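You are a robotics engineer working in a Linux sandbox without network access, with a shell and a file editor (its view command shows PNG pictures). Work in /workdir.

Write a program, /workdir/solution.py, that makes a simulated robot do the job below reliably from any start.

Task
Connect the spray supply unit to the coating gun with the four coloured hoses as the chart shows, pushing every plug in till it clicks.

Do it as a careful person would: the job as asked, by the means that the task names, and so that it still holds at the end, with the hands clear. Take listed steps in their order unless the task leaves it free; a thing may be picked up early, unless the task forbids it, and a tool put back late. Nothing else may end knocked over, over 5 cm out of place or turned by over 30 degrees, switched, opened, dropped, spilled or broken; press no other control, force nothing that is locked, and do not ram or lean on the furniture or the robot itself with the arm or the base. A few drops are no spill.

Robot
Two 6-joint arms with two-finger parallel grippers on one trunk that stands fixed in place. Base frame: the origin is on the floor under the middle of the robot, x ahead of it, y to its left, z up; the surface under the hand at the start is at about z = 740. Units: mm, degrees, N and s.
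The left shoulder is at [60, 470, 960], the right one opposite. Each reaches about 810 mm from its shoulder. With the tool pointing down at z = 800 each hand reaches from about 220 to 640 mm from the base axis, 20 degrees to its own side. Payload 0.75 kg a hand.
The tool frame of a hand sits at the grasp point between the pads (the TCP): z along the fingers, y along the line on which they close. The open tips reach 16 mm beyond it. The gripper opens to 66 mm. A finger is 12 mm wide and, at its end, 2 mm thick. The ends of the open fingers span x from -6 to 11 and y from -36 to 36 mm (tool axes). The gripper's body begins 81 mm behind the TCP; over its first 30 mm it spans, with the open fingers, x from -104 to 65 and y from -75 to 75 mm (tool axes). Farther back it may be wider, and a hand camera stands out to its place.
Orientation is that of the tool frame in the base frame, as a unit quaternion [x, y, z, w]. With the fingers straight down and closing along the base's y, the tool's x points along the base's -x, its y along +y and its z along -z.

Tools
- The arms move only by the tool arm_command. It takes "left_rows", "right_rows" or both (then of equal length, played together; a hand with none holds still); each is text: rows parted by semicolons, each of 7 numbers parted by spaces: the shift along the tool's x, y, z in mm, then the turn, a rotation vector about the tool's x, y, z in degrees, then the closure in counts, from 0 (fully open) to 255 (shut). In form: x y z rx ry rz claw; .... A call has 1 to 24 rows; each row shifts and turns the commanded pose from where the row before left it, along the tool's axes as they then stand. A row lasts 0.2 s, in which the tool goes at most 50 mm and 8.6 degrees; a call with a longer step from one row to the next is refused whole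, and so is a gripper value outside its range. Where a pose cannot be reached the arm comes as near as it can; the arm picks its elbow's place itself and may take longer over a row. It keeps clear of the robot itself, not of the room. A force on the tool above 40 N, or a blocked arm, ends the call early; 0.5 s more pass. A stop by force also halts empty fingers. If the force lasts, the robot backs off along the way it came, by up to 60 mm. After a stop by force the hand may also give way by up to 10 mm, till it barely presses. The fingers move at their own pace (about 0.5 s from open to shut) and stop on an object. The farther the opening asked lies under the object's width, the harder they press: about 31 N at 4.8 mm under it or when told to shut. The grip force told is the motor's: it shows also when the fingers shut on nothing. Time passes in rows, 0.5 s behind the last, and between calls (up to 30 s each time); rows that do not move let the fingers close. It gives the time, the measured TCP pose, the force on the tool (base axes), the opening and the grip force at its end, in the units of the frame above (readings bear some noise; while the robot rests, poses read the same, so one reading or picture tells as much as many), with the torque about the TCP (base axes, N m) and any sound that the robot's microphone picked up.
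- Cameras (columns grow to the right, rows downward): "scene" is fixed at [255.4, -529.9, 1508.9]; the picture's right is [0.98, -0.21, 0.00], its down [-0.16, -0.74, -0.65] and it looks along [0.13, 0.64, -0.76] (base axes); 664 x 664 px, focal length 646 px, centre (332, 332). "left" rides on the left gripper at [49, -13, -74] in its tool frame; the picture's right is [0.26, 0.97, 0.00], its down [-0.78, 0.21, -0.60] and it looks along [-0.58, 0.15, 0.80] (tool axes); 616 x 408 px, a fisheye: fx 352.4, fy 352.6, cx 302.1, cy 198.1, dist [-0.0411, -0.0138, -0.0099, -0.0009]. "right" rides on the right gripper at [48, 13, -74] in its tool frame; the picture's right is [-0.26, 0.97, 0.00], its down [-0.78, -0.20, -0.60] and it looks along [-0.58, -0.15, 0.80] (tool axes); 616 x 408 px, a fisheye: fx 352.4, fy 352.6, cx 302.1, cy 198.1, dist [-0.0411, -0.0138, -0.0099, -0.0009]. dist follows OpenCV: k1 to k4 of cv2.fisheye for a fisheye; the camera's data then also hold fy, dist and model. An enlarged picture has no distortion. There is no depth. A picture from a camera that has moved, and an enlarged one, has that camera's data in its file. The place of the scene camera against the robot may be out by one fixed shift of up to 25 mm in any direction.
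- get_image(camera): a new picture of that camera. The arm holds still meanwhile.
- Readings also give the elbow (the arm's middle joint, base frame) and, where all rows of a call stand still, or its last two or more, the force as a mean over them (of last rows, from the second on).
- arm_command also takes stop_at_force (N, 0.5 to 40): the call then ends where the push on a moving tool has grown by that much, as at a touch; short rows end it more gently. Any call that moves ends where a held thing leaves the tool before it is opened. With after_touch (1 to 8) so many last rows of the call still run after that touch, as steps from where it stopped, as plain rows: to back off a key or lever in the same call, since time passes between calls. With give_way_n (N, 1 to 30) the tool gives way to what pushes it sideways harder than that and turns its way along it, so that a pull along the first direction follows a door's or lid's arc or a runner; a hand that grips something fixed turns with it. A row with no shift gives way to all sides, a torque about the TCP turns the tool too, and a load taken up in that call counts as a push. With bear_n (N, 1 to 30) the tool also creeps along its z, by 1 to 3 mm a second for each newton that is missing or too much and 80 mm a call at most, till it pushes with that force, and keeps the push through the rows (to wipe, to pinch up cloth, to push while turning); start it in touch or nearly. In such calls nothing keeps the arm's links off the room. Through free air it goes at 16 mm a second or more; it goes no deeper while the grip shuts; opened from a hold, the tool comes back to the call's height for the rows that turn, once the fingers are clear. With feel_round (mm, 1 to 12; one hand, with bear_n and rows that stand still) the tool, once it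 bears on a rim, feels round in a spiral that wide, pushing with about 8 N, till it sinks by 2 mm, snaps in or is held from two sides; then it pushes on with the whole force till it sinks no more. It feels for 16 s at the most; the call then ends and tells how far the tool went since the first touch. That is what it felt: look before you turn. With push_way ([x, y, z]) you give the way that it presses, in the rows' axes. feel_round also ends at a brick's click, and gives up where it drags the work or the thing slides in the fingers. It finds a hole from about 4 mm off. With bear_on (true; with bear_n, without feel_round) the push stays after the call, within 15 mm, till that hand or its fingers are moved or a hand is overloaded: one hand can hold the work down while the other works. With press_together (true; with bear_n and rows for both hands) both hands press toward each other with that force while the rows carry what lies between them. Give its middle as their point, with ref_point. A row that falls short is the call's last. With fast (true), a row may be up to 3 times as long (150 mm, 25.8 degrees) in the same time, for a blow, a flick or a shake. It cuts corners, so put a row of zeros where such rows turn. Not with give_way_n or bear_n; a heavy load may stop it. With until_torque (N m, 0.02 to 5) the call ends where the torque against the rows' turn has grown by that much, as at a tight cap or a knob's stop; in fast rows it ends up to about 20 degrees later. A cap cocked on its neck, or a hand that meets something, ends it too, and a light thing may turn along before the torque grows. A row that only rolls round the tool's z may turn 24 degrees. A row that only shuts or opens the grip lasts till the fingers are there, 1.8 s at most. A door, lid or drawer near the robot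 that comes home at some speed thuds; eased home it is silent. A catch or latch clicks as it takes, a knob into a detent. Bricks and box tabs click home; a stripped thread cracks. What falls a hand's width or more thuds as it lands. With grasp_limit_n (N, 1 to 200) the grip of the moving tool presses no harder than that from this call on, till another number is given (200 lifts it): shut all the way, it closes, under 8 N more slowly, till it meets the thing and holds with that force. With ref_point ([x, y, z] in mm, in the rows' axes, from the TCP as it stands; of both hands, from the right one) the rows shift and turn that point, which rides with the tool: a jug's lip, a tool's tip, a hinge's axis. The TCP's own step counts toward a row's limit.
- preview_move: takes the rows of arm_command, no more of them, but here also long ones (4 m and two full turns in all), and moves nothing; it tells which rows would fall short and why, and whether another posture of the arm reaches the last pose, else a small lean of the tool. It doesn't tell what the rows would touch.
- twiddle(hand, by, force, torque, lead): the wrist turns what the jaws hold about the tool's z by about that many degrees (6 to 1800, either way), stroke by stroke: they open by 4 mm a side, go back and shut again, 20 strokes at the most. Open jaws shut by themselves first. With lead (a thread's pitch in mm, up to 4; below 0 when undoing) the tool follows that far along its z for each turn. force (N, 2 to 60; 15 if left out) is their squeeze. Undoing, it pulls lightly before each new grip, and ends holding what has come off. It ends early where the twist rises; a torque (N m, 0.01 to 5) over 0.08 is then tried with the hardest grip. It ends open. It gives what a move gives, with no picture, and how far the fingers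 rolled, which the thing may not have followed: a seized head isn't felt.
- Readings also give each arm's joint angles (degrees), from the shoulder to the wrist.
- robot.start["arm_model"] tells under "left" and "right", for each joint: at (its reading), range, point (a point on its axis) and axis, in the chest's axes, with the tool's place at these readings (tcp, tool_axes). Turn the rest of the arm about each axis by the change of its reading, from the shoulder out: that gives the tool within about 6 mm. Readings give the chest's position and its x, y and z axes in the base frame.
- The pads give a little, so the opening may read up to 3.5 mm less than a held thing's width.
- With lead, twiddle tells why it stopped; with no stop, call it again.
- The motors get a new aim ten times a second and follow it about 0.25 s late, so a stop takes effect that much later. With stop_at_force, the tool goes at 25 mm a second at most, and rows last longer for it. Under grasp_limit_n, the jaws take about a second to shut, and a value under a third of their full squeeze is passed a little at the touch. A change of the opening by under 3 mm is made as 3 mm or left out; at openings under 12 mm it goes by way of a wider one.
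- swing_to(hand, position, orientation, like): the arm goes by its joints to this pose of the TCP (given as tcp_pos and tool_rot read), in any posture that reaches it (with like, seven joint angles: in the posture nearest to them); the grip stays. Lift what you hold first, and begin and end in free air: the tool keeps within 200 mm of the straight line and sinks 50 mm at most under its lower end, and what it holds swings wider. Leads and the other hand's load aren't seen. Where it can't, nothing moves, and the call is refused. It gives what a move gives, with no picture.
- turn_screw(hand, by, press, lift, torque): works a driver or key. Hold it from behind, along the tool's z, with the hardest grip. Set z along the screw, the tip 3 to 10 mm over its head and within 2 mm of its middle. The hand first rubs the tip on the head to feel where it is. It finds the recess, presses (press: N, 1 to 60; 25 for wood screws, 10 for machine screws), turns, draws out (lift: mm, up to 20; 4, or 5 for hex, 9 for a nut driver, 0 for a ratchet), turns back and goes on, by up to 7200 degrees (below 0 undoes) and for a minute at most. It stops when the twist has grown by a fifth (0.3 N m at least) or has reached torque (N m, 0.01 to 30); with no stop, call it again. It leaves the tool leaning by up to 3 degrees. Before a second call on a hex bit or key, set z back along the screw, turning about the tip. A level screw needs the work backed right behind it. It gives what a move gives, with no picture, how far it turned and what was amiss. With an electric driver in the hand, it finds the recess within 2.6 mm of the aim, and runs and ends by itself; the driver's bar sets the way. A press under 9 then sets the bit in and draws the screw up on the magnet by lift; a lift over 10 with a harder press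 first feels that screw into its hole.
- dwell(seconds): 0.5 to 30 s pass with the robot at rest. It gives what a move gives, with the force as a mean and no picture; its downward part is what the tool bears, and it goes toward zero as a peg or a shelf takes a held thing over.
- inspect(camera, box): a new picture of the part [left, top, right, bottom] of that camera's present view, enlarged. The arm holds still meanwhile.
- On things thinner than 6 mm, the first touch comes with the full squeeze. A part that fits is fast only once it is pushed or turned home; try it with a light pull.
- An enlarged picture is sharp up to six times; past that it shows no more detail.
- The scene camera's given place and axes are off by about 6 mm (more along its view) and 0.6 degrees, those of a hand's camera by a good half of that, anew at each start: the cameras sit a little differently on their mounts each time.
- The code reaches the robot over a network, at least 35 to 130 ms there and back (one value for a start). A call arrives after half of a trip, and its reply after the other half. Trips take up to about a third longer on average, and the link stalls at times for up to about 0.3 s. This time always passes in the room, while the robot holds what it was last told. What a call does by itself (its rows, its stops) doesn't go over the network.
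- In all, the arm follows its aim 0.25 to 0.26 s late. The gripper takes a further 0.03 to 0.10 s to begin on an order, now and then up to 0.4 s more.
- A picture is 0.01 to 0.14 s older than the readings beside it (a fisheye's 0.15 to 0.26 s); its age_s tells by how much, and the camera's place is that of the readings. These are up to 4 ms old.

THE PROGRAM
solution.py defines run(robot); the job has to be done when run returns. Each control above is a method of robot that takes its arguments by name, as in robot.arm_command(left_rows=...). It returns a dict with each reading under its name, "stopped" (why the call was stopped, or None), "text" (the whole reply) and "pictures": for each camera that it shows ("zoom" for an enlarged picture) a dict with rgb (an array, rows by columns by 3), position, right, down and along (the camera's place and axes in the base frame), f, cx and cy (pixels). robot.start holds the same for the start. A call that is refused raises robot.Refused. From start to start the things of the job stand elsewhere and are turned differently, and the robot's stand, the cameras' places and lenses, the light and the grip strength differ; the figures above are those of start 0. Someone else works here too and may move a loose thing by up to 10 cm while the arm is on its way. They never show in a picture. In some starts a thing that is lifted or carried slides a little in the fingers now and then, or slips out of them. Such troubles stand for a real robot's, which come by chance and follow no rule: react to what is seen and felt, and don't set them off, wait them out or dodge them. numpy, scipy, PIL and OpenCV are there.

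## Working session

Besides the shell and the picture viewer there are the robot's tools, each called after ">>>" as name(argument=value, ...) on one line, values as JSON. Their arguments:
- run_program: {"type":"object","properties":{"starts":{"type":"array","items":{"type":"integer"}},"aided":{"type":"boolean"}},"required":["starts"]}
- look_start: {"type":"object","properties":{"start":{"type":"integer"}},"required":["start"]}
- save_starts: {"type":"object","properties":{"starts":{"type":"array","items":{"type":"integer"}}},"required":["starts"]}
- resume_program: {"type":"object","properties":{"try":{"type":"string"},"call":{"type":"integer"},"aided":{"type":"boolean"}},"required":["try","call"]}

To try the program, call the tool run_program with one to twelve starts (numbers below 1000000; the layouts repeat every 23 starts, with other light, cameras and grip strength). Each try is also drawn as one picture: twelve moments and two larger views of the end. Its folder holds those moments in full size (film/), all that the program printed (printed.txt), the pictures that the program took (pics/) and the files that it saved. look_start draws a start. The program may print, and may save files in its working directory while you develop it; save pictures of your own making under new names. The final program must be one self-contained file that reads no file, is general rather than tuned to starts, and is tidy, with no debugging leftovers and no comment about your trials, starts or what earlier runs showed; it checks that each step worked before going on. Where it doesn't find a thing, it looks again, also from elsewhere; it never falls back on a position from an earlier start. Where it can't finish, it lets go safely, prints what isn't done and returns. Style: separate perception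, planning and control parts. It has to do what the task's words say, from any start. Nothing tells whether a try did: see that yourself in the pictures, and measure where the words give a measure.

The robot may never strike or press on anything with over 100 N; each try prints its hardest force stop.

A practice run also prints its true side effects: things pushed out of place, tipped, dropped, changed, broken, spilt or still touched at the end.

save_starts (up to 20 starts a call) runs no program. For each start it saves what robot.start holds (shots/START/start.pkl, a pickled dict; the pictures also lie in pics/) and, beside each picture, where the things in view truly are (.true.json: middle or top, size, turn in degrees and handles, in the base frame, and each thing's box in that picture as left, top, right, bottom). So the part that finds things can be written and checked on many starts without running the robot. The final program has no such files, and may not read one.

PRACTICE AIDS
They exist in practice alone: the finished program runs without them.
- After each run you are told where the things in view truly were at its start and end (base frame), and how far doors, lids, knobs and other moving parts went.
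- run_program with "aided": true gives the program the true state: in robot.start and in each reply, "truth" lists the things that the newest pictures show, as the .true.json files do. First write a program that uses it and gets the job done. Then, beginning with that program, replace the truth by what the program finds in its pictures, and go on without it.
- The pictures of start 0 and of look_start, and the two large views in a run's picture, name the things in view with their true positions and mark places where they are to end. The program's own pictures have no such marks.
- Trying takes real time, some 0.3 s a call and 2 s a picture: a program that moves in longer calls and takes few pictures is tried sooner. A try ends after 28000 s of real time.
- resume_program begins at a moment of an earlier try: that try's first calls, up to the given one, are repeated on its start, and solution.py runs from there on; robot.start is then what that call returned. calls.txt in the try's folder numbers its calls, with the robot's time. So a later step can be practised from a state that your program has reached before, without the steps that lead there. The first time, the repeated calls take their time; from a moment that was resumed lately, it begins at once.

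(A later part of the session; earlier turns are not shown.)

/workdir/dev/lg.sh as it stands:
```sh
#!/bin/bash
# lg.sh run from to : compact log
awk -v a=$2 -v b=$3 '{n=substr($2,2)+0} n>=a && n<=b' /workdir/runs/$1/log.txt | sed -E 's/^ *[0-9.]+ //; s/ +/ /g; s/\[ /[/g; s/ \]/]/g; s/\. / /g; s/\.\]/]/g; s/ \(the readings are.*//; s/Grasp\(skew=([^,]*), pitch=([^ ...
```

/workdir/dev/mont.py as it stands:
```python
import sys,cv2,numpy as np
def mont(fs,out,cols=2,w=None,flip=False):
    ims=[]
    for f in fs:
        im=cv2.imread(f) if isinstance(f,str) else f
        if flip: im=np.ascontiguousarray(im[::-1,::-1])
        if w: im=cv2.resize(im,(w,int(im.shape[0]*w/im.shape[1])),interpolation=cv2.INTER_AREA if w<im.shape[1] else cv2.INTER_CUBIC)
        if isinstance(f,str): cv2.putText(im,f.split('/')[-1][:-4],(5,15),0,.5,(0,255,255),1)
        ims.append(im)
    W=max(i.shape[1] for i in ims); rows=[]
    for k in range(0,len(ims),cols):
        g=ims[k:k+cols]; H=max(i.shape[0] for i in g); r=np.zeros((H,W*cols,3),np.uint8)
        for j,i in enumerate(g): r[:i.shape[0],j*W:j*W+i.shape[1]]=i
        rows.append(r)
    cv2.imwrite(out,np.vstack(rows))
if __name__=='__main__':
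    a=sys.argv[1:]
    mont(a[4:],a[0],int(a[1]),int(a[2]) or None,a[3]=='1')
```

>>> run_program(starts=[94,100,101,103,104,106,108,110,112,114,105,107], aided=true)

```text
start 94: the program ran to its end; ended at 498 s after 303 calls; force stops 6, the hardest at 40 N; side effects: none; picture: runs/034_start94/film.png
truly, at the start (base frame, mm): blue spray hose middle [400.0, 44.0, 746.0]; blue hose plug middle [404.0, 300.0, 747.0], turned 0.0 degrees; blue hose plug middle [413.0, -213.0, 747.0], turned -172.0 degrees; yellow spray hose middle [253.0, 8.0, 744.0]; yellow hose plug middle [261.0, 265.0, 747.0], turned -2.0 degrees; yellow hose plug middle [246.0, -248.0, 747.0], turned 178.0 degrees; red spray hose middle [425.0, -63.0, 744.0]; red hose plug middle [375.0, 188.0, 747.0], turned 9.0 degrees; red hose plug middle [482.0, -314.0, 747.0], turned -164.0 degrees; white spray hose middle [288.0, 138.0, 744.0]; white hose plug middle [295.0, 395.0, 747.0], turned -1.0 degrees; white hose plug middle [282.0, -119.0, 747.0], turned 179.0 degrees
truly, at the end (base frame, mm): blue spray hose middle [341.0, 95.0, 769.0]; blue hose plug middle [444.0, 264.0, 790.0], turned 90.0 degrees; blue hose plug middle [444.0, -73.0, 790.0], turned 89.0 degrees; yellow spray hose middle [325.0, 87.0, 768.0]; yellow hose plug middle [443.0, 217.0, 790.0], turned -88.0 degrees; yellow hose plug middle [444.0, 19.0, 790.0], turned -89.0 degrees; red spray hose middle [332.0, 38.0, 766.0]; red hose plug middle [444.0, 172.0, 790.0], turned -90.0 degrees; red hose plug middle [444.0, -119.0, 790.0], turned -92.0 degrees; white spray hose middle [315.0, 57.0, 766.0]; white hose plug middle [444.0, 126.0, 790.0], turned -90.0 degrees; white hose plug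 middle [443.0, -27.0, 789.0], turned -90.0 degrees; basket top plate middle [352.0, -500.0, 752.0], turned -90.0 degrees; brass basket nut middle [462.0, -530.0, 746.0], turned 90.0 degrees; brass basket nut middle [462.0, -475.0, 746.0], turned 90.0 degrees; brass basket nut middle [462.0, -420.0, 746.0], turned 90.0 degrees
real 949 s from 19:21:41, sim 498 s, 303 calls {'arm_command': array([172. , 538.5]), 'get_image': array([ 42. , 132.4]), 'inspect': array([ 54. , 144.5]), 'preview_move': array([17. , 14.1]), 'swing_to': array([18. , 23.3])}

start 100: the program ran to its end; ended at 492 s after 338 calls; force stops 8, the hardest at 40 N; side effects: none; picture: runs/034_start100/film.png
truly, at the start (base frame, mm): blue spray hose middle [320.0, -45.0, 744.0]; blue hose plug middle [313.0, 212.0, 747.0], turned 4.0 degrees; blue hose plug middle [321.0, -302.0, 747.0], turned -179.0 degrees; yellow spray hose middle [294.0, 122.0, 744.0]; yellow hose plug middle [297.0, 379.0, 747.0], turned 0.0 degrees; yellow hose plug middle [297.0, -135.0, 747.0], turned -178.0 degrees; red spray hose middle [489.0, 28.0, 744.0]; red hose plug middle [474.0, 285.0, 747.0], turned 3.0 degrees; red hose plug middle [503.0, -228.0, 747.0], turned -177.0 degrees; white spray hose middle [357.0, 41.0, 744.0]; white hose plug middle [329.0, 293.0, 747.0], turned 1.0 degrees; white hose plug middle [446.0, -197.0, 747.0], turned -148.0 degrees
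truly, at the end (base frame, mm): blue spray hose middle [389.0, 99.0, 772.0]; blue hose plug middle [492.0, 263.0, 790.0], turned -87.0 degrees; blue hose plug middle [494.0, -73.0, 790.0], turned -91.0 degrees; yellow spray hose middle [368.0, 116.0, 764.0]; yellow hose plug middle [494.0, 218.0, 790.0], turned -90.0 degrees; yellow hose plug middle [494.0, 19.0, 790.0], turned -89.0 degrees; red spray hose middle [379.0, 35.0, 769.0]; red hose plug middle [494.0, 172.0, 790.0], turned -90.0 degrees; red hose plug middle [494.0, -119.0, 789.0], turned -89.0 degrees; white spray hose middle [364.0, 58.0, 770.0]; white hose plug middle [493.0, 126.0, 790.0], turned -91.0 degrees; white hose plug middle [494.0, -27.0, 790.0], turned -89.0 degrees; basket top plate middle [402.0, -500.0, 752.0], turned -90.0 degrees; brass basket nut middle [512.0, -475.0, 746.0], turned 90.0 degrees; brass basket nut middle [512.0, -530.0, 746.0], turned 90.0 degrees; brass basket nut middle [512.0, -420.0, 746.0], turned 90.0 degrees
real 955 s from 19:22:34, sim 492 s, 338 calls {'arm_command': array([189. , 525.5]), 'get_image': array([ 45. , 138.3]), 'inspect': array([ 64. , 148.9]), 'preview_move': array([20. , 15.8]), 'swing_to': array([20. , 22.8])}

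start 101: the program ran to its end; ended at 612 s after 388 calls; force stops 5, the hardest at 40 N; side effects: none; picture: runs/034_start101/film.png
truly, at the start (base frame, mm): blue spray hose middle [410.0, 154.0, 744.0]; blue hose plug middle [402.0, 409.0, 747.0], turned -1.0 degrees; blue hose plug middle [442.0, -101.0, 747.0], turned -172.0 degrees; yellow spray hose middle [242.0, -1.0, 744.0]; yellow hose plug middle [236.0, 256.0, 747.0], turned 1.0 degrees; yellow hose plug middle [248.0, -257.0, 747.0], turned -179.0 degrees; red spray hose middle [384.0, 81.0, 744.0]; red hose plug middle [387.0, 338.0, 747.0], turned 0.0 degrees; red hose plug middle [366.0, -174.0, 747.0], turned 172.0 degrees; white spray hose middle [292.0, 96.0, 744.0]; white hose plug middle [308.0, 352.0, 747.0], turned -4.0 degrees; white hose plug middle [277.0, -161.0, 747.0], turned 176.0 degrees; brass basket nut middle [462.0, -420.0, 746.0], turned 90.0 degrees
truly, at the end (base frame, mm): blue spray hose middle [358.0, 98.0, 755.0]; blue hose plug middle [444.0, 264.0, 790.0], turned -90.0 degrees; blue hose plug middle [443.0, -125.0, 748.0], turned -144.0 degrees; yellow spray hose middle [325.0, 88.0, 769.0]; yellow hose plug middle [444.0, 218.0, 790.0], turned -90.0 degrees; yellow hose plug middle [443.0, 18.0, 789.0], turned -86.0 degrees; red spray hose middle [332.0, 39.0, 764.0]; red hose plug middle [444.0, 172.0, 790.0], turned -90.0 degrees; red hose plug middle [444.0, -119.0, 790.0], turned -91.0 degrees; white spray hose middle [315.0, 57.0, 766.0]; white hose plug middle [444.0, 126.0, 790.0], turned -90.0 degrees; white hose plug middle [444.0, -27.0, 790.0], turned -90.0 degrees; brass basket nut middle [462.0, -420.0, 746.0], turned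 90.0 degrees; brass basket nut middle [462.0, -475.0, 746.0], turned 90.0 degrees; hose chart middle [687.0, 83.0, 885.0], turned -99.0 degrees; basket top plate middle [352.0, -500.0, 752.0], turned -90.0 degrees
blue hose to socket 3 of the gun unit: the plug is no longer where it was seen
blue hose to socket 3 of the gun unit: the plug is no longer where it was seen
blue hose to socket 3 of the gun unit: the plug is no longer where it was seen
blue hose to socket 3 of the gun unit: the plug is no longer where it was seen
blue hose to socket 3 of the gun unit: the plug is no longer where it was seen
blue hose to socket 3 of the gun unit: the plug is not where it was expected
CUT
real 997 s from 19:23:34, sim 611 s, 388 calls {'arm_command': array([220. , 558.3]), 'get_image': array([ 90. , 201.6]), 'inspect': array([ 42. , 102.1]), 'preview_move': array([20. , 15.9]), 'swing_to': array([16. , 14.4])}

start 103: the program ran to its end; ended at 518 s after 352 calls; force stops 12, the hardest at 40 N; side effects: none; picture: runs/034_start103/film.png
truly, at the start (base frame, mm): blue spray hose middle [531.0, 51.0, 744.0]; blue hose plug middle [547.0, 308.0, 747.0], turned -3.0 degrees; blue hose plug middle [524.0, -206.0, 747.0], turned -178.0 degrees; yellow spray hose middle [343.0, 69.0, 744.0]; yellow hose plug middle [332.0, 326.0, 747.0], turned 3.0 degrees; yellow hose plug middle [354.0, -187.0, 747.0], turned -177.0 degrees; red spray hose middle [482.0, 194.0, 744.0]; red hose plug middle [526.0, 445.0, 747.0], turned -14.0 degrees; red hose plug middle [470.0, -62.0, 747.0], turned -179.0 degrees; white spray hose middle [432.0, 147.0, 744.0]; white hose plug middle [465.0, 402.0, 747.0], turned -7.0 degrees; white hose plug middle [400.0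, -107.0, 747.0], turned 173.0 degrees
truly, at the end (base frame, mm): blue spray hose middle [441.0, 142.0, 763.0]; blue hose plug middle [544.0, 314.0, 790.0], turned -89.0 degrees; blue hose plug middle [543.0, -23.0, 789.0], turned -90.0 degrees; yellow spray hose middle [425.0, 150.0, 767.0]; yellow hose plug middle [544.0, 268.0, 790.0], turned -90.0 degrees; yellow hose plug middle [543.0, 68.0, 790.0], turned -89.0 degrees; red spray hose middle [435.0, 98.0, 765.0]; red hose plug middle [544.0, 222.0, 790.0], turned -90.0 degrees; red hose plug middle [543.0, -68.0, 790.0], turned -94.0 degrees; white spray hose middle [413.0, 100.0, 770.0]; white hose plug middle [544.0, 176.0, 790.0], turned -98.0 degrees; white hose plug middle [543.0, 23.0, 790.0], turned -88.0 degrees; basket top plate middle [452.0, -450.0, 752.0], turned -90.0 degrees; basket frame middle [542.0, -620.0, 788.0], turned -90.0 degrees; brass basket nut middle [562.0, -480.0, 746.0], turned 90.0 degrees; brass basket nut middle [562.0, -425.0, 746.0], turned 90.0 degrees
white hose to socket 2 of the gun unit: the plug cannot be seen from close by
red hose to socket 4 of the gun unit: the fingers are 0 mm apart, so they do not hold the plug
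real 983 s from 19:22:36, sim 518 s, 352 calls {'arm_command': array([199. , 541.5]), 'get_image': array([ 50. , 152.2]), 'inspect': array([ 60. , 146.4]), 'preview_move': array([22. , 17.1]), 'swing_to': array([21., 22.])}

start 104: the program ran to its end; ended at 469 s after 320 calls; force stops 7, the hardest at 40 N; side effects: none; picture: runs/034_start104/film.png
truly, at the start (base frame, mm): blue spray hose middle [457.0, 195.0, 744.0]; blue hose plug middle [490.0, 449.0, 747.0], turned -5.0 degrees; blue hose plug middle [434.0, -61.0, 747.0], turned -178.0 degrees; yellow spray hose middle [345.0, 89.0, 744.0]; yellow hose plug middle [352.0, 346.0, 747.0], turned -1.0 degrees; yellow hose plug middle [339.0, -167.0, 747.0], turned 179.0 degrees; red spray hose middle [519.0, 125.0, 748.0]; red hose plug middle [428.0, 362.0, 748.0], turned 32.0 degrees; red hose plug middle [542.0, -126.0, 747.0], turned 173.0 degrees; white spray hose middle [407.0, 80.0, 744.0]; white hose plug middle [404.0, 337.0, 747.0], turned 1.0 degrees; white hose plug middle [409.0, -176.0, 747.0], turned -179.0 degrees
truly, at the end (base frame, mm): blue spray hose middle [441.0, 145.0, 764.0]; blue hose plug middle [544.0, 314.0, 790.0], turned -90.0 degrees; blue hose plug middle [542.0, -22.0, 789.0], turned -94.0 degrees; yellow spray hose middle [423.0, 140.0, 766.0]; yellow hose plug middle [543.0, 267.0, 789.0], turned -86.0 degrees; yellow hose plug middle [543.0, 68.0, 790.0], turned -86.0 degrees; red spray hose middle [438.0, 98.0, 764.0]; red hose plug middle [543.0, 222.0, 791.0], turned -90.0 degrees; red hose plug middle [543.0, -68.0, 789.0], turned -93.0 degrees; white spray hose middle [415.0, 107.0, 767.0]; white hose plug middle [544.0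, 176.0, 790.0], turned -90.0 degrees; white hose plug middle [543.0, 23.0, 790.0], turned -89.0 degrees; basket top plate middle [452.0, -450.0, 752.0], turned -90.0 degrees; basket frame middle [542.0, -620.0, 788.0], turned -90.0 degrees; brass basket nut middle [562.0, -480.0, 746.0], turned 90.0 degrees; brass basket nut middle [562.0, -425.0, 746.0], turned 90.0 degrees
real 904 s from 19:23:35, sim 468 s, 320 calls {'arm_command': array([177. , 503.5]), 'get_image': array([ 48. , 150.7]), 'inspect': array([ 59. , 134.5]), 'preview_move': array([18. , 14.3]), 'swing_to': array([18. , 18.1])}

start 106: the program ran to its end; ended at 490 s after 320 calls; force stops 10, the hardest at 40 N; side effects: none; picture: runs/034_start106/film.png
truly, at the start (base frame, mm): blue spray hose middle [388.0, 94.0, 747.0]; blue hose plug middle [403.0, 349.0, 748.0], turned -1.0 degrees; blue hose plug middle [374.0, -160.0, 747.0], turned -178.0 degrees; yellow spray hose middle [278.0, 41.0, 744.0]; yellow hose plug middle [255.0, 297.0, 747.0], turned 5.0 degrees; yellow hose plug middle [302.0, -214.0, 747.0], turned -175.0 degrees; red spray hose middle [390.0, 172.0, 745.0]; red hose plug middle [398.0, 428.0, 747.0], turned -3.0 degrees; red hose plug middle [366.0, -82.0, 748.0], turned 167.0 degrees; white spray hose middle [294.0, 126.0, 744.0]; white hose plug middle [279.0, 382.0, 747.0], turned 3.0 degrees; white hose plug middle [309.0, -131.0, 747.0], turned -177.0 degrees; hose chart middle [678.0, 85.0, 885.0], turned -98.0 degrees; brass basket nut middle [462.0, -320.0, 746.0], turned 90.0 degrees
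truly, at the end (base frame, mm): blue spray hose middle [348.0, 193.0, 764.0]; blue hose plug middle [444.0, 363.0, 790.0], turned -89.0 degrees; blue hose plug middle [444.0, 27.0, 790.0], turned -89.0 degrees; yellow spray hose middle [335.0, 230.0, 771.0]; yellow hose plug middle [443.0, 319.0, 790.0], turned -93.0 degrees; yellow hose plug middle [444.0, 119.0, 790.0], turned -89.0 degrees; red spray hose middle [345.0, 161.0, 766.0]; red hose plug middle [444.0, 272.0, 790.0], turned -91.0 degrees; red hose plug middle [443.0, -17.0, 790.0], turned -95.0 degrees; white spray hose middle [315.0, 159.0, 766.0]; white hose plug middle [444.0, 226.0, 790.0], turned -90.0 degrees; white hose plug middle [444.0, 73.0, 790.0], turned -88.0 degrees; basket top plate middle [352.0, -400.0, 752.0], turned -90.0 degrees; basket frame middle [442.0, -570.0, 788.0], turned -90.0 degrees; glass basket tube middle [372.0, -723.0, 787.0], turned -90.0 degrees; brass basket nut middle [462.0, -430.0, 746.0], turned 90.0 degrees
red hose to socket 3 of the supply unit: the fingers are 0 mm apart, so they do not hold the plug
real 951 s from 19:22:36, sim 490 s, 320 calls {'arm_command': array([184. , 544.3]), 'get_image': array([ 42. , 124.5]), 'inspect': array([ 60. , 155.4]), 'preview_move': array([16. , 14.5]), 'swing_to': array([18., 21.])}

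start 108: the program ran to its end; ended at 396 s after 239 calls; force stops 4, the hardest at 40 N; side effects: none; picture: runs/034_start108/film.png
truly, at the start (base frame, mm): blue spray hose middle [405.0, 76.0, 745.0]; blue hose plug middle [394.0, 332.0, 747.0], turned 2.0 degrees; blue hose plug middle [410.0, -180.0, 747.0], turned 179.0 degrees; yellow spray hose middle [246.0, 188.0, 744.0]; yellow hose plug middle [254.0, 444.0, 747.0], turned -2.0 degrees; yellow hose plug middle [237.0, -69.0, 747.0], turned 178.0 degrees; red spray hose middle [419.0, 208.0, 744.0]; red hose plug middle [451.0, 462.0, 747.0], turned -8.0 degrees; red hose plug middle [367.0, -41.0, 747.0], turned 164.0 degrees; white spray hose middle [332.0, 225.0, 744.0]; white hose plug middle [366.0, 479.0, 747.0], turned -8.0 degrees; white hose plug middle [298.0, -30.0, 747.0], turned 172.0 degrees; brass basket nut middle [462.0, -320.0, 746.0], turned 90.0 degrees; hose chart middle [695.0, 167.0, 885.0], turned -91.0 degrees
truly, at the end (base frame, mm): blue spray hose middle [371.0, 146.0, 746.0]; blue hose plug middle [334.0, 400.0, 749.0], turned 9.0 degrees; blue hose plug middle [419.0, -107.0, 749.0], turned -164.0 degrees; yellow spray hose middle [317.0, 226.0, 767.0]; yellow hose plug middle [443.0, 318.0, 790.0], turned -90.0 degrees; yellow hose plug middle [443.0, 119.0, 789.0], turned -90.0 degrees; red spray hose middle [396.0, 343.0, 744.0]; red hose plug middle [466.0, 588.0, 730.0], turned -14.0 degrees; red hose plug middle [338.0, 94.0, 749.0], turned -180.0 degrees; white spray hose middle [314.0, 155.0, 766.0]; white hose plug middle [443.0, 226.0, 789.0], turned -92.0 degrees; white hose plug middle [443.0, 73.0, 789.0], turned -89.0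 degrees; basket top plate middle [352.0, -400.0, 752.0], turned -90.0 degrees; basket frame middle [442.0, -570.0, 788.0], turned -90.0 degrees; glass basket tube middle [372.0, -723.0, 787.0], turned -90.0 degrees; brass basket nut middle [462.0, -430.0, 746.0], turned 90.0 degrees
red hose to socket 3 of the supply unit: the left arm did not get to its place
red hose to socket 3 of the supply unit: the left arm did not get to its place
red hose to socket 3 of the supply unit: the left arm did not get to its place
red hose to socket 3 of the supply unit: the left arm did not get to its place
red hose to socket 3 of the supply unit: the left arm did not get to its place
blue hose to socket 3 of the gun unit: the left arm did not get to its place
CUT
real 762 s from 19:21:41, sim 396 s, 239 calls {'arm_command': array([144. , 433.8]), 'get_image': array([ 36. , 125.3]), 'inspect': array([33. , 94.5]), 'preview_move': array([13. , 10.8]), 'swing_to': array([13., 15.])}

start 110: the program ran to its end; ended at 533 s after 351 calls; force stops 8, the hardest at 40 N; side effects: none; picture: runs/034_start110/film.png
truly, at the start (base frame, mm): blue spray hose middle [413.0, -40.0, 744.0]; blue hose plug middle [367.0, 212.0, 747.0], turned 15.0 degrees; blue hose plug middle [430.0, -296.0, 747.0], turned -179.0 degrees; yellow spray hose middle [291.0, 71.0, 744.0]; yellow hose plug middle [298.0, 328.0, 747.0], turned -2.0 degrees; yellow hose plug middle [284.0, -186.0, 747.0], turned 178.0 degrees; red spray hose middle [446.0, 77.0, 744.0]; red hose plug middle [430.0, 333.0, 747.0], turned 3.0 degrees; red hose plug middle [461.0, -179.0, 747.0], turned -177.0 degrees; white spray hose middle [341.0, 109.0, 744.0]; white hose plug middle [336.0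, 365.0, 747.0], turned 1.0 degrees; white hose plug middle [346.0, -148.0, 747.0], turned -179.0 degrees
truly, at the end (base frame, mm): blue spray hose middle [390.0, 97.0, 765.0]; blue hose plug middle [493.0, 263.0, 790.0], turned -87.0 degrees; blue hose plug middle [494.0, -73.0, 790.0], turned -90.0 degrees; yellow spray hose middle [370.0, 96.0, 766.0]; yellow hose plug middle [494.0, 218.0, 790.0], turned -90.0 degrees; yellow hose plug middle [493.0, 19.0, 789.0], turned -88.0 degrees; red spray hose middle [386.0, 47.0, 766.0]; red hose plug middle [494.0, 172.0, 790.0], turned -91.0 degrees; red hose plug middle [494.0, -119.0, 790.0], turned -90.0 degrees; white spray hose middle [364.0, 47.0, 768.0]; white hose plug middle [494.0, 126.0, 790.0], turned -91.0 degrees; white hose plug middle [493.0, -27.0, 790.0], turned -89.0 degrees; basket top plate middle [402.0, -500.0, 752.0], turned -90.0 degrees; brass basket nut middle [512.0, -475.0, 746.0], turned 90.0 degrees; brass basket nut middle [512.0, -530.0, 746.0], turned 90.0 degrees; brass basket nut middle [512.0, -420.0, 746.0], turned 90.0 degrees
real 1031 s from 19:21:41, sim 533 s, 351 calls {'arm_command': array([195. , 548.1]), 'get_image': array([ 59. , 182.8]), 'inspect': array([ 62. , 151.9]), 'preview_move': array([17. , 13.6]), 'swing_to': array([18. , 18.6])}

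start 112: the program ran to its end; ended at 688 s after 458 calls; force stops 5, the hardest at 40 N; side effects: none; picture: runs/034_start112/film.png
truly, at the start (base frame, mm): blue spray hose middle [415.0, 48.0, 744.0]; blue hose plug middle [407.0, 304.0, 747.0], turned 2.0 degrees; blue hose plug middle [423.0, -209.0, 747.0], turned -178.0 degrees; yellow spray hose middle [273.0, -38.0, 744.0]; yellow hose plug middle [262.0, 219.0, 747.0], turned 3.0 degrees; yellow hose plug middle [289.0, -295.0, 747.0], turned -172.0 degrees; red spray hose middle [382.0, -14.0, 744.0]; red hose plug middle [391.0, 243.0, 747.0], turned -2.0 degrees; red hose plug middle [373.0, -270.0, 747.0], turned 178.0 degrees; white spray hose middle [329.0, 67.0, 744.0]; white hose plug middle [355.0, 322.0, 747.0], turned -7.0 degrees; white hose plug middle [325.0, -190.0, 747.0], turned -174.0 degrees; hose chart middle [704.0, 51.0, 885.0], turned -88.0 degrees
truly, at the end (base frame, mm): blue spray hose middle [343.0, 53.0, 764.0]; blue hose plug middle [444.0, 214.0, 790.0], turned -89.0 degrees; blue hose plug middle [443.0, -123.0, 789.0], turned -91.0 degrees; yellow spray hose middle [318.0, 72.0, 766.0]; yellow hose plug middle [444.0, 168.0, 790.0], turned -90.0 degrees; yellow hose plug middle [443.0, -31.0, 790.0], turned -88.0 degrees; red spray hose middle [333.0, -11.0, 767.0]; red hose plug middle [443.0, 122.0, 789.0], turned -90.0 degrees; red hose plug middle [444.0, -169.0, 790.0], turned -91.0 degrees; white spray hose middle [315.0, 11.0, 767.0]; white hose plug middle [444.0, 76.0, 790.0], turned -91.0 degrees; white hose plug middle [443.0, -77.0, 789.0], turned -90.0 degrees; basket top plate middle [352.0, -550.0, 752.0], turned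 -90.0 degrees; brass basket nut middle [462.0, -525.0, 746.0], turned 90.0 degrees; brass basket nut middle [462.0, -470.0, 746.0], turned 90.0 degrees; brass basket nut middle [462.0, -580.0, 746.0], turned 90.0 degrees
blue hose to socket 3 of the gun unit: the plug is no longer where it was seen
red hose to socket 4 of the gun unit: the plug is no longer home
red hose to socket 4 of the gun unit: the plug is not where it was expected
blue hose to socket 3 of the gun unit: the plug is no longer home
real 1264 s from 19:23:26, sim 688 s, 458 calls {'arm_command': array([237. , 668.2]), 'get_image': array([ 60. , 161.7]), 'inspect': array([116. , 243.7]), 'preview_move': array([23. , 21.1]), 'swing_to': array([22. , 21.9])}

start 114: the program ran to its end; ended at 490 s after 322 calls; force stops 6, the hardest at 40 N; side effects: none; picture: runs/034_start114/film.png
truly, at the start (base frame, mm): blue spray hose middle [433.0, 28.0, 744.0]; blue hose plug middle [442.0, 277.0, 747.0], turned -14.0 degrees; blue hose plug middle [500.0, -216.0, 747.0], turned -156.0 degrees; yellow spray hose middle [291.0, 142.0, 744.0]; yellow hose plug middle [298.0, 398.0, 747.0], turned -2.0 degrees; yellow hose plug middle [283.0, -115.0, 747.0], turned 178.0 degrees; red spray hose middle [452.0, 15.0, 747.0]; red hose plug middle [477.0, 271.0, 748.0], turned -6.0 degrees; red hose plug middle [421.0, -240.0, 748.0], turned 176.0 degrees; white spray hose middle [362.0, 204.0, 744.0]; white hose plug middle [394.0, 458.0, 747.0], turned -10.0 degrees; white hose plug middle [343.0, -51.0, 747.0], turned 174.0 degrees; hose chart middle [761.0, 132.0, 885.0], turned -88.0 degrees
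truly, at the end (base frame, mm): blue spray hose middle [392.0, 140.0, 765.0]; blue hose plug middle [494.0, 314.0, 790.0], turned -89.0 degrees; blue hose plug middle [494.0, -23.0, 790.0], turned -90.0 degrees; yellow spray hose middle [373.0, 147.0, 768.0]; yellow hose plug middle [493.0, 267.0, 790.0], turned -87.0 degrees; yellow hose plug middle [494.0, 69.0, 790.0], turned -89.0 degrees; red spray hose middle [384.0, 97.0, 766.0]; red hose plug middle [494.0, 222.0, 790.0], turned 1.0 degrees; red hose plug middle [493.0, -68.0, 789.0], turned -88.0 degrees; white spray hose middle [365.0, 111.0, 767.0]; white hose plug middle [494.0, 176.0, 790.0], turned -90.0 degrees; white hose plug middle [493.0, 23.0, 789.0], turned -90.0 degrees; basket top plate middle [402.0, -450.0, 752.0], turned -90.0 degrees; basket frame middle [492.0, -620.0, 788.0], turned -90.0 degrees; brass basket nut middle [512.0, -480.0, 746.0], turned 90.0 degrees; brass basket nut middle [512.0, -425.0, 746.0], turned 90.0 degrees
real 929 s from 19:22:29, sim 490 s, 322 calls {'arm_command': array([180. , 515.4]), 'get_image': array([ 47. , 140.9]), 'inspect': array([ 56. , 134.3]), 'preview_move': array([19. , 14.1]), 'swing_to': array([20. , 22.9])}

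start 105: the program ran to its end; ended at 445 s after 299 calls; force stops 6, the hardest at 40 N; side effects: none; picture: runs/034_start105/film.png
truly, at the start (base frame, mm): blue spray hose middle [421.0, 42.0, 744.0]; blue hose plug middle [460.0, 296.0, 747.0], turned -7.0 degrees; blue hose plug middle [404.0, -214.0, 747.0], turned -179.0 degrees; yellow spray hose middle [285.0, 130.0, 744.0]; yellow hose plug middle [289.0, 387.0, 747.0], turned -1.0 degrees; yellow hose plug middle [282.0, -126.0, 747.0], turned 179.0 degrees; red spray hose middle [430.0, 75.0, 746.0]; red hose plug middle [393.0, 329.0, 748.0], turned 6.0 degrees; red hose plug middle [484.0, -176.0, 748.0], turned -170.0 degrees; white spray hose middle [394.0, 202.0, 744.0]; white hose plug middle [455.0, 452.0, 747.0], turned -14.0 degrees; white hose plug middle [334.0, -47.0, 747.0], turned 166.0 degrees
truly, at the end (base frame, mm): blue spray hose middle [391.0, 143.0, 763.0]; blue hose plug middle [494.0, 314.0, 790.0], turned -90.0 degrees; blue hose plug middle [494.0, -23.0, 789.0], turned -90.0 degrees; yellow spray hose middle [374.0, 144.0, 767.0]; yellow hose plug middle [494.0, 268.0, 790.0], turned -89.0 degrees; yellow hose plug middle [494.0, 69.0, 790.0], turned -89.0 degrees; red spray hose middle [385.0, 98.0, 765.0]; red hose plug middle [494.0, 222.0, 790.0], turned -88.0 degrees; red hose plug middle [493.0, -68.0, 789.0], turned -93.0 degrees; white spray hose middle [365.0, 107.0, 766.0]; white hose plug middle [494.0, 176.0, 790.0], turned -90.0 degrees; white hose plug middle [494.0, 23.0, 789.0], turned -90.0 degrees; basket top plate middle [402.0, -450.0, 752.0], turned -90.0 degrees; basket frame middle [492.0, -620.0, 788.0], turned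 -90.0 degrees; brass basket nut middle [512.0, -480.0, 746.0], turned 90.0 degrees; brass basket nut middle [512.0, -425.0, 746.0], turned 90.0 degrees
real 901 s from 19:21:41, sim 445 s, 299 calls {'arm_command': array([165. , 491.6]), 'get_image': array([ 44. , 136.7]), 'inspect': array([ 55. , 137.5]), 'preview_move': array([17., 14.]), 'swing_to': array([18. , 17.1])}

start 107: the program ran to its end; ended at 509 s after 326 calls; force stops 5, the hardest at 40 N; side effects: none; picture: runs/034_start107/film.png
truly, at the start (base frame, mm): blue spray hose middle [475.0, -82.0, 744.0]; blue hose plug middle [454.0, 172.0, 747.0], turned -3.0 degrees; blue hose plug middle [512.0, -335.0, 747.0], turned -173.0 degrees; yellow spray hose middle [320.0, -52.0, 744.0]; yellow hose plug middle [291.0, 203.0, 747.0], turned 6.0 degrees; yellow hose plug middle [348.0, -308.0, 747.0], turned -174.0 degrees; red spray hose middle [486.0, 82.0, 745.0]; red hose plug middle [513.0, 337.0, 747.0], turned -5.0 degrees; red hose plug middle [424.0, -163.0, 748.0], turned 156.0 degrees; white spray hose middle [376.0, -32.0, 744.0]; white hose plug middle [347.0, 223.0, 747.0], turned 6.0 degrees; white hose plug middle [405.0, -287.0, 747.0], turned -174.0 degrees
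truly, at the end (base frame, mm): blue spray hose middle [392.0, 41.0, 764.0]; blue hose plug middle [494.0, 214.0, 790.0], turned -90.0 degrees; blue hose plug middle [494.0, -123.0, 790.0], turned -91.0 degrees; yellow spray hose middle [376.0, 52.0, 768.0]; yellow hose plug middle [493.0, 168.0, 790.0], turned -89.0 degrees; yellow hose plug middle [494.0, -31.0, 790.0], turned -90.0 degrees; red spray hose middle [385.0, -4.0, 765.0]; red hose plug middle [494.0, 122.0, 790.0], turned -90.0 degrees; red hose plug middle [493.0, -168.0, 790.0], turned -94.0 degrees; white spray hose middle [365.0, 8.0, 766.0]; white hose plug middle [494.0, 76.0, 790.0], turned -90.0 degrees; white hose plug middle [494.0, -77.0, 790.0], turned -89.0 degrees; basket top plate middle [402.0, -550.0, 752.0], turned -90.0 degrees; brass basket nut middle [512.0, -525.0, 746.0], turned 90.0 degrees; brass basket nut middle [512.0, -470.0, 746.0], turned 90.0 degrees; brass basket nut middle [512.0, -580.0, 746.0], turned 90.0 degrees
real 895 s from 19:23:36, sim 509 s, 326 calls {'arm_command': array([188. , 504.2]), 'get_image': array([ 50., 148.]), 'inspect': array([ 54. , 125.4]), 'preview_move': array([16. , 12.4]), 'swing_to': array([18. , 18.3])}
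```

```bash
cd /workdir; W=200 dev/lg.sh 034_start101 0 400 | grep -E 'CONNECT|PRINT|found.*blue|fit_plug.*blue' | cut -c1-190 | tail -42
```

```text
#43 found v43 blue [410.2 408.4 748.5] head 89 match 0.94 TRUE [402.0, 409.0, 747.0] yaw 89.0 tilt 90 ERR [8.2 -0.6 1.5]
#43 CONNECT yellow hose to socket 2 of the supply unit 1 PRESHIFT
#64 CONNECT yellow hose to socket 1 of the gun unit 1 
#94 CONNECT yellow hose to socket 2 of the supply unit 2 
#123 found v123 blue [448.9 -102.6 748.5] head -81 match 0.85 TRUE [442.0, -101.0, 747.0] yaw -82.0 tilt 90 ERR [6.9 -1.6 1.5]
#126 found v126 blue [410.2 408.3 748.5] head 89 match 0.94 TRUE [402.0, 409.0, 747.0] yaw 89.0 tilt 90 ERR [8.2 -0.7 1.5]
#126 CONNECT white hose to socket 2 of the gun unit 1 
#150 CONNECT white hose to socket 4 of the supply unit 1 
#179 found v179 blue [449 -102.3 748.6] head -81 match 0.85 TRUE [442.0, -101.0, 747.0] yaw -82.0 tilt 90 ERR [7 -1.3 1.6]
#182 found v182 blue [409.9 408.1 748.6] head 89 match 0.94 TRUE [402.0, 409.0, 747.0] yaw 89.0 tilt 90 ERR [7.9 -0.9 1.6]
#182 CONNECT red hose to socket 4 of the gun unit 1 
#208 CONNECT red hose to socket 3 of the supply unit 1 
#238 found v238 blue [448.5 -102.6 748.5] head -81 match 0.88 TRUE [442.0, -101.0, 747.0] yaw -82.0 tilt 90 ERR [6.5 -1.6 1.5]
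#241 found v241 blue [410.2 408 748.5] head 89 match 0.94 TRUE [402.0, 409.0, 747.0] yaw 89.0 tilt 90 ERR [8.2 -1 1.5]
#241 CONNECT blue hose to socket 1 of the supply unit 1 
#244 found v244 blue [411.2 408.2 748.4] head 90 match 0.95 TRUE [402.0, 409.0, 747.0] yaw 89.0 tilt 90 ERR [9.2 -0.8 1.4]
#245 fit_plug v245 blue [411.2 406.9 751.1] head 89.1 tilt -0.2 moved [-0 -1.3 2.7] inhand [-61.1 23.3 80.5] pitch -9.5 sup 0.89 match 0.94 TRUE [402.0, 409.0, 747.0] yaw 89.0 tilt 90 ERR [9
#248 fit_plug v248 blue [411 406.7 749.6] head 89.1 tilt -0.2 moved [-0.2 -0.1 -1.5] inhand [-0.3 5.6 47.8] pitch 22.0 sup 0.80 match 0.94 TRUE [402.0, 409.0, 747.0] yaw 89.0 tilt 90 ERR [9 
#254 fit_plug v254 blue [410.5 385 796.4] head 88.7 tilt 0.3 moved [-0.2 -0.8 0.5] inhand [1.6 0.2 10] pitch 22.1 sup 0.91 match 0.74 TRUE [402.0, 387.0, 795.0] yaw 89.0 tilt 91 ERR [8.5 -2 
#256 fit_plug v256 blue [408.8 258.5 790.9] head 0.6 tilt 2.2 moved [0.2 0 -0.1] inhand [1.4 0.2 10.2] pitch 22.0 sup 0.87 match 0.72 TRUE [402.0, 259.0, 789.0] yaw 1.0 tilt 92 ERR [6.8 -0.5
#258 fit_plug v258 blue [419.8 264.8 789.3] head 0.2 tilt 1.7 moved [0 0 -0] inhand [1.4 0.2 10.3] pitch 22.0 sup 0.87 match 0.72 TRUE [412.0, 265.0, 787.0] yaw 0.0 tilt 92 ERR [7.8 -0.2 2.3
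#264 CONNECT blue hose to socket 3 of the gun unit 1 
#285 found v285 blue [451.2 -123.5 748.7] head -47 match 0.72 TRUE [443.0, -125.0, 748.0] yaw -54.0 tilt 90 ERR [8.2 1.5 0.7]
#288 PRINT blue hose to socket 3 of the gun unit: the plug is no longer where it was seen
#288 CONNECT blue hose to socket 3 of the gun unit 2 
#308 found v308 blue [451.2 -123.4 748.6] head -47 match 0.74 TRUE [443.0, -125.0, 748.0] yaw -54.0 tilt 90 ERR [8.2 1.6 0.6]
#311 PRINT blue hose to socket 3 of the gun unit: the plug is no longer where it was seen
#311 CONNECT blue hose to socket 3 of the gun unit 3 
#331 found v331 blue [451.1 -123 748.7] head -46 match 0.74 TRUE [443.0, -125.0, 748.0] yaw -54.0 tilt 90 ERR [8.1 2 0.7]
#334 PRINT blue hose to socket 3 of the gun unit: the plug is no longer where it was seen
#334 CONNECT blue hose to socket 3 of the gun unit 4 
#354 found v354 blue [450.7 -123.6 748.5] head -46 match 0.72 TRUE [443.0, -125.0, 748.0] yaw -54.0 tilt 90 ERR [7.7 1.4 0.5]
#357 PRINT blue hose to socket 3 of the gun unit: the plug is no longer where it was seen
#357 CONNECT blue hose to socket 3 of the gun unit 5 
#377 found v377 blue [451.1 -123.5 748.6] head -47 match 0.73 TRUE [443.0, -125.0, 748.0] yaw -54.0 tilt 90 ERR [8.1 1.5 0.6]
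#380 PRINT blue hose to socket 3 of the gun unit: the plug is no longer where it was seen
#380 CONNECT blue hose to socket 3 of the gun unit 6 
#384 found v384 blue [451.4 -130.6 748.6] head 147 match 0.56 TRUE [443.0, -125.0, 748.0] yaw -54.0 tilt 90 ERR [8.4 -5.6 0.6]
#387 found v387 blue [452.1 -132.5 748.5] head 145 match 0.56 TRUE [443.0, -125.0, 748.0] yaw -54.0 tilt 90 ERR [9.1 -7.5 0.5]
#388 fit_plug v388 blue [452.2 -131.5 747.6] head 142.6 tilt 3.1 moved [0.1 1 -0.9] inhand [-64.2 -19.5 80.4] pitch 0.9 sup 0.16 match 0.55 TRUE [443.0, -125.0, 748.0] yaw -54.0 tilt 90 ERR 
#388 PRINT blue hose to socket 3 of the gun unit: the plug is not where it was expected
#388 CONNECT blue hose to socket 3 of the gun unit 7 
```

```bash
cd /workdir; W=200 dev/lg.sh 034_start108 0 400 | grep -E 'CONNECT|PRINT|found.*(red|blue)|plan .* [1-9][0-9]*$|crossings \[\(' | cut -c1-170
```

```text
#30 found v30 red [366.7 -42.4 748.5] head -104 match 0.94 TRUE [367.0, -41.0, 747.0] yaw 254.0 tilt 90 ERR [-0.3 -1.4 1.5]
#30 found v30 blue [409.2 -181.8 748.5] head -90 match 0.93 TRUE [410.0, -180.0, 747.0] yaw 269.0 tilt 90 ERR [-0.8 -1.8 1.5]
#32 found v32 red [367.1 -42.5 748.5] head -103 match 0.95 TRUE [367.0, -41.0, 747.0] yaw 254.0 tilt 90 ERR [0.1 -1.5 1.5]
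#32 crossings [('blue', 'red', np.float64(95.52761644374071))]
#35 crossings [('blue', 'red', np.float64(97.52761644374071))]
#37 found v37 blue [389.1 332 748.5] head 4 match 0.58 TRUE [394.0, 332.0, 747.0] yaw 92.0 tilt 90 ERR [-4.9 0 1.5]
#37 crossings [('blue', 'red', np.float64(96.52761644374073))]
#39 found v39 red [450.4 463.4 748.5] head 82 match 0.79 TRUE [451.0, 462.0, 747.0] yaw 82.0 tilt 90 ERR [-0.6 1.4 1.5]
#41 CONNECT yellow hose to socket 2 of the supply unit 1 PRESHIFT
#62 CONNECT yellow hose to socket 1 of the gun unit 1 
#70 plan left G(0,22,0,-7,28) cost 2.2 True 603
#88 CONNECT yellow hose to socket 2 of the supply unit 2 
#95 plan left G(0,22,0,-3,28) cost 0.0 True 131
#115 found v115 red [450.6 465.4 748.5] head 82 match 0.94 TRUE [451.0, 462.0, 747.0] yaw 82.0 tilt 90 ERR [-0.4 3.4 1.5]
#115 found v115 blue [393.7 333.7 748.6] head 89 match 0.84 TRUE [394.0, 332.0, 747.0] yaw 92.0 tilt 90 ERR [-0.3 1.7 1.6]
#117 found v117 red [368.4 -38.8 748.5] head -104 match 0.95 TRUE [367.0, -41.0, 747.0] yaw 254.0 tilt 90 ERR [1.4 2.2 1.5]
#120 found v120 blue [410.7 -180.4 748.5] head -90 match 0.93 TRUE [410.0, -180.0, 747.0] yaw 269.0 tilt 90 ERR [0.7 -0.4 1.5]
#120 CONNECT white hose to socket 2 of the gun unit 1 
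#125 plan left G(0,22,0,-3,28) cost 0.0 True 3
#144 CONNECT white hose to socket 4 of the supply unit 1 
#172 found v172 red [450.6 465.1 748.5] head 82 match 0.94 TRUE [451.0, 462.0, 747.0] yaw 82.0 tilt 90 ERR [-0.4 3.1 1.5]
#172 found v172 blue [393.7 334.1 748.5] head 91 match 0.83 TRUE [394.0, 332.0, 747.0] yaw 92.0 tilt 90 ERR [-0.3 2.1 1.5]
#174 found v174 red [368.2 -38.7 748.5] head -103 match 0.95 TRUE [367.0, -41.0, 747.0] yaw 254.0 tilt 90 ERR [1.2 2.3 1.5]
#177 found v177 blue [410.2 -180.2 748.5] head -90 match 0.91 TRUE [410.0, -180.0, 747.0] yaw 269.0 tilt 90 ERR [0.2 -0.2 1.5]
#177 CONNECT red hose to socket 4 of the gun unit 1 
#180 found v180 red [368.8 -38.5 748.5] head -104 match 0.95 TRUE [367.0, -41.0, 747.0] yaw 254.0 tilt 90 ERR [1.8 2.5 1.5]
#182 plan left G(20,22,0,-3,28) cost 3.1 True 123
#202 CONNECT red hose to socket 3 of the supply unit 1 
#204 found v204 red [447.1 401.9 748.5] head 68 match 0.94 TRUE [447.0, 400.0, 747.0] yaw 68.0 tilt 90 ERR [0.1 1.9 1.5]
#207 found v207 red [446.2 402.6 748.5] head 69 match 0.95 TRUE [447.0, 400.0, 747.0] yaw 68.0 tilt 90 ERR [-0.8 2.6 1.5]
#209 plan left G(0,0,-38,-31,15) cost 7.0 False 14
#227 PRINT red hose to socket 3 of the supply unit: the left arm did not get to its place
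#227 CONNECT red hose to socket 3 of the supply unit 2 
#231 PRINT red hose to socket 3 of the supply unit: the left arm did not get to its place
#231 CONNECT red hose to socket 3 of the supply unit 3 
#233 PRINT red hose to socket 3 of the supply unit: the left arm did not get to its place
#233 CONNECT red hose to socket 3 of the supply unit 4 
#235 PRINT red hose to socket 3 of the supply unit: the left arm did not get to its place
#235 CONNECT red hose to socket 3 of the supply unit 5 
#237 PRINT red hose to socket 3 of the supply unit: the left arm did not get to its place
#237 CONNECT blue hose to socket 3 of the gun unit 1 
#239 PRINT blue hose to socket 3 of the gun unit: the left arm did not get to its place
#239 CONNECT blue hose to socket 3 of the gun unit 2 
```

```bash
cd /workdir; W=200 dev/lg.sh 034_start108 199 239; cd runs; python3 ../dev/mont.py ../tmp/m.png 2 616 0 034_start101/v285.jpg 034_start101/v288.jpg 034_start101/v387.jpg 034_start101/v388.jpg
```

```text
#199 ['heard: snap'] None
#199 l push 20 off [0.3 0.1 0.9] [-0.6 -2.1 0.4] dq [-2 0 0 -1 -6 5] F [8.8 -13.1 -8.4] ['snap'] 
#200 l grip 26 25.8
#201 l move [405.6 9.6 861.8] [0.1 26.4 -21] err [1.8 -0.1 16.4] [-1.9 -1 0.1] F [11.7 -15.9 -5.7] open 25.8
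#202 CONNECT red hose to socket 3 of the supply unit 1 
#203 l move [272.1 307.2 966.5] [0 -18 0] err [3.3 0.5 4.5] [-0.2 -0.7 0.1] F [11 -9.6 -0.3] open 65.8
#204 found v204 red [447.1 401.9 748.5] head 68 match 0.94 TRUE [447.0, 400.0, 747.0] yaw 68.0 tilt 90 ERR [0.1 1.9 1.5]
#205 plan left G(0,0,-38,-31,15) cost 7.0 False 0
#206 l move [399.3 380 842] [0 -10 0] err [-0.1 -0.3 -0.9] [0.1 0.1 -0.2] F [-13.5 1.5 2.8] open 65.8
#207 found v207 red [446.2 402.6 748.5] head 69 match 0.95 TRUE [447.0, 400.0, 747.0] yaw 68.0 tilt 90 ERR [-0.8 2.6 1.5]
#208 fit_plug v208 red [445 402.4 752.5] head 67.7 tilt -0.4 moved [-1.2 -0.1 4] inhand [-59.9 22.8 79.4] pitch -3.1 sup 0.78 match 0.95 TRUE [447.0, 400.0, 747.0] yaw 68.0 tilt 90 ERR [-2 2.4 5.5]
#209 plan left G(0,0,-38,-31,15) cost 7.0 False 14
#210 l move [272.1 360.1 966.5] [0 -18 0] err [-0.3 -0.7 1.5] [0 -0.7 -0] F [8.7 -3.1 -0.4] open 65.8
#211 spot (array([371.8, 382.4, 748.5]), np.float64(67.74243541829998))
#212 l move [408.5 388 788.7] [67.7 -0 -38] err [-0.3 -0.9 -0.3] [-0 -0.2 0.2] F [-9.2 3 9.5] open 15.4
#213 fit_plug v213 red [442.7 401.4 750.2] head 67.6 tilt -0.4 moved [-2.3 -1 -2.2] inhand [-26.1 2.3 47.1] pitch 0.6 sup 0.83 match 0.95 TRUE [447.0, 400.0, 747.0] yaw 68.0 tilt 90 ERR [-4.3 1.4 3.2]
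#214 l move [416.4 382.9 772.3] [67.6 -0 -38] err [0.8 1.5 0.9] [0.1 0 0] F [-8.9 2.6 7.3] open 15.4
#215 l move [425.1 379.3 760.3] [67.6 -0 -38] err [0.4 0.1 0.2] [-0 0.2 0.1] F [-8.5 3 9] open 15.4
#216 l grip 9.0 9.0
#217 l move [426.7 378.6 758.1] [67.6 -0 -38] err [-0.4 0.5 -0.4] [0.1 0.5 0.4] F [-9.9 4.2 6.4] open 9.0
#218 l grip 0 5.3
#219 l move [395.3 391.5 801.4] [67.6 -0.3 -37.5] err [-0.1 -0.1 0.2] [-0.1 0 -0.2] F [11.2 0 -10.9] open 5.3
#222 l relax [377.1 432.8 891.1] [4.3 -7.4 6.5]
#223 ['heard: pop'] None
#224 l relax [343.5 499.1 927.2] [-1.8 -3 10.6]
#225 l grip 15 15.1
#227 l relax [401.7 472.4 949.9] [-8.3 -2.9 -10.4]
#227 PRINT red hose to socket 3 of the supply unit: the left arm did not get to its place
#227 CONNECT red hose to socket 3 of the supply unit 2 
#228 ['heard: thud'] None
#231 l relax [386.9 370.7 1021.6] [-14.7 5.2 -8.6]
#231 PRINT red hose to socket 3 of the supply unit: the left arm did not get to its place
#231 CONNECT red hose to socket 3 of the supply unit 3 
#233 l relax [385.4 371.6 1018.9] [-16 5.1 -5.9]
#233 PRINT red hose to socket 3 of the supply unit: the left arm did not get to its place
#233 CONNECT red hose to socket 3 of the supply unit 4 
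#235 l relax [384.5 370.3 1019.2] [-14.7 5.6 -5.9]
#235 PRINT red hose to socket 3 of the supply unit: the left arm did not get to its place
#235 CONNECT red hose to socket 3 of the supply unit 5 
#237 l relax [386.6 372.7 1018.3] [-15.6 4.8 -6.7]
#237 PRINT red hose to socket 3 of the supply unit: the left arm did not get to its place
#237 CONNECT blue hose to socket 3 of the gun unit 1 
#237 plan right G(0,22,0,-3,28) cost 0.8 True 0
#239 l relax [388.2 449.7 1044.9] [-13.6 2.5 -8.9]
#239 PRINT blue hose to socket 3 of the gun unit: the left arm did not get to its place
#239 CONNECT blue hose to socket 3 of the gun unit 2 
#239 plan right G(0,22,0,-3,28) cost 0.8 True 0
```

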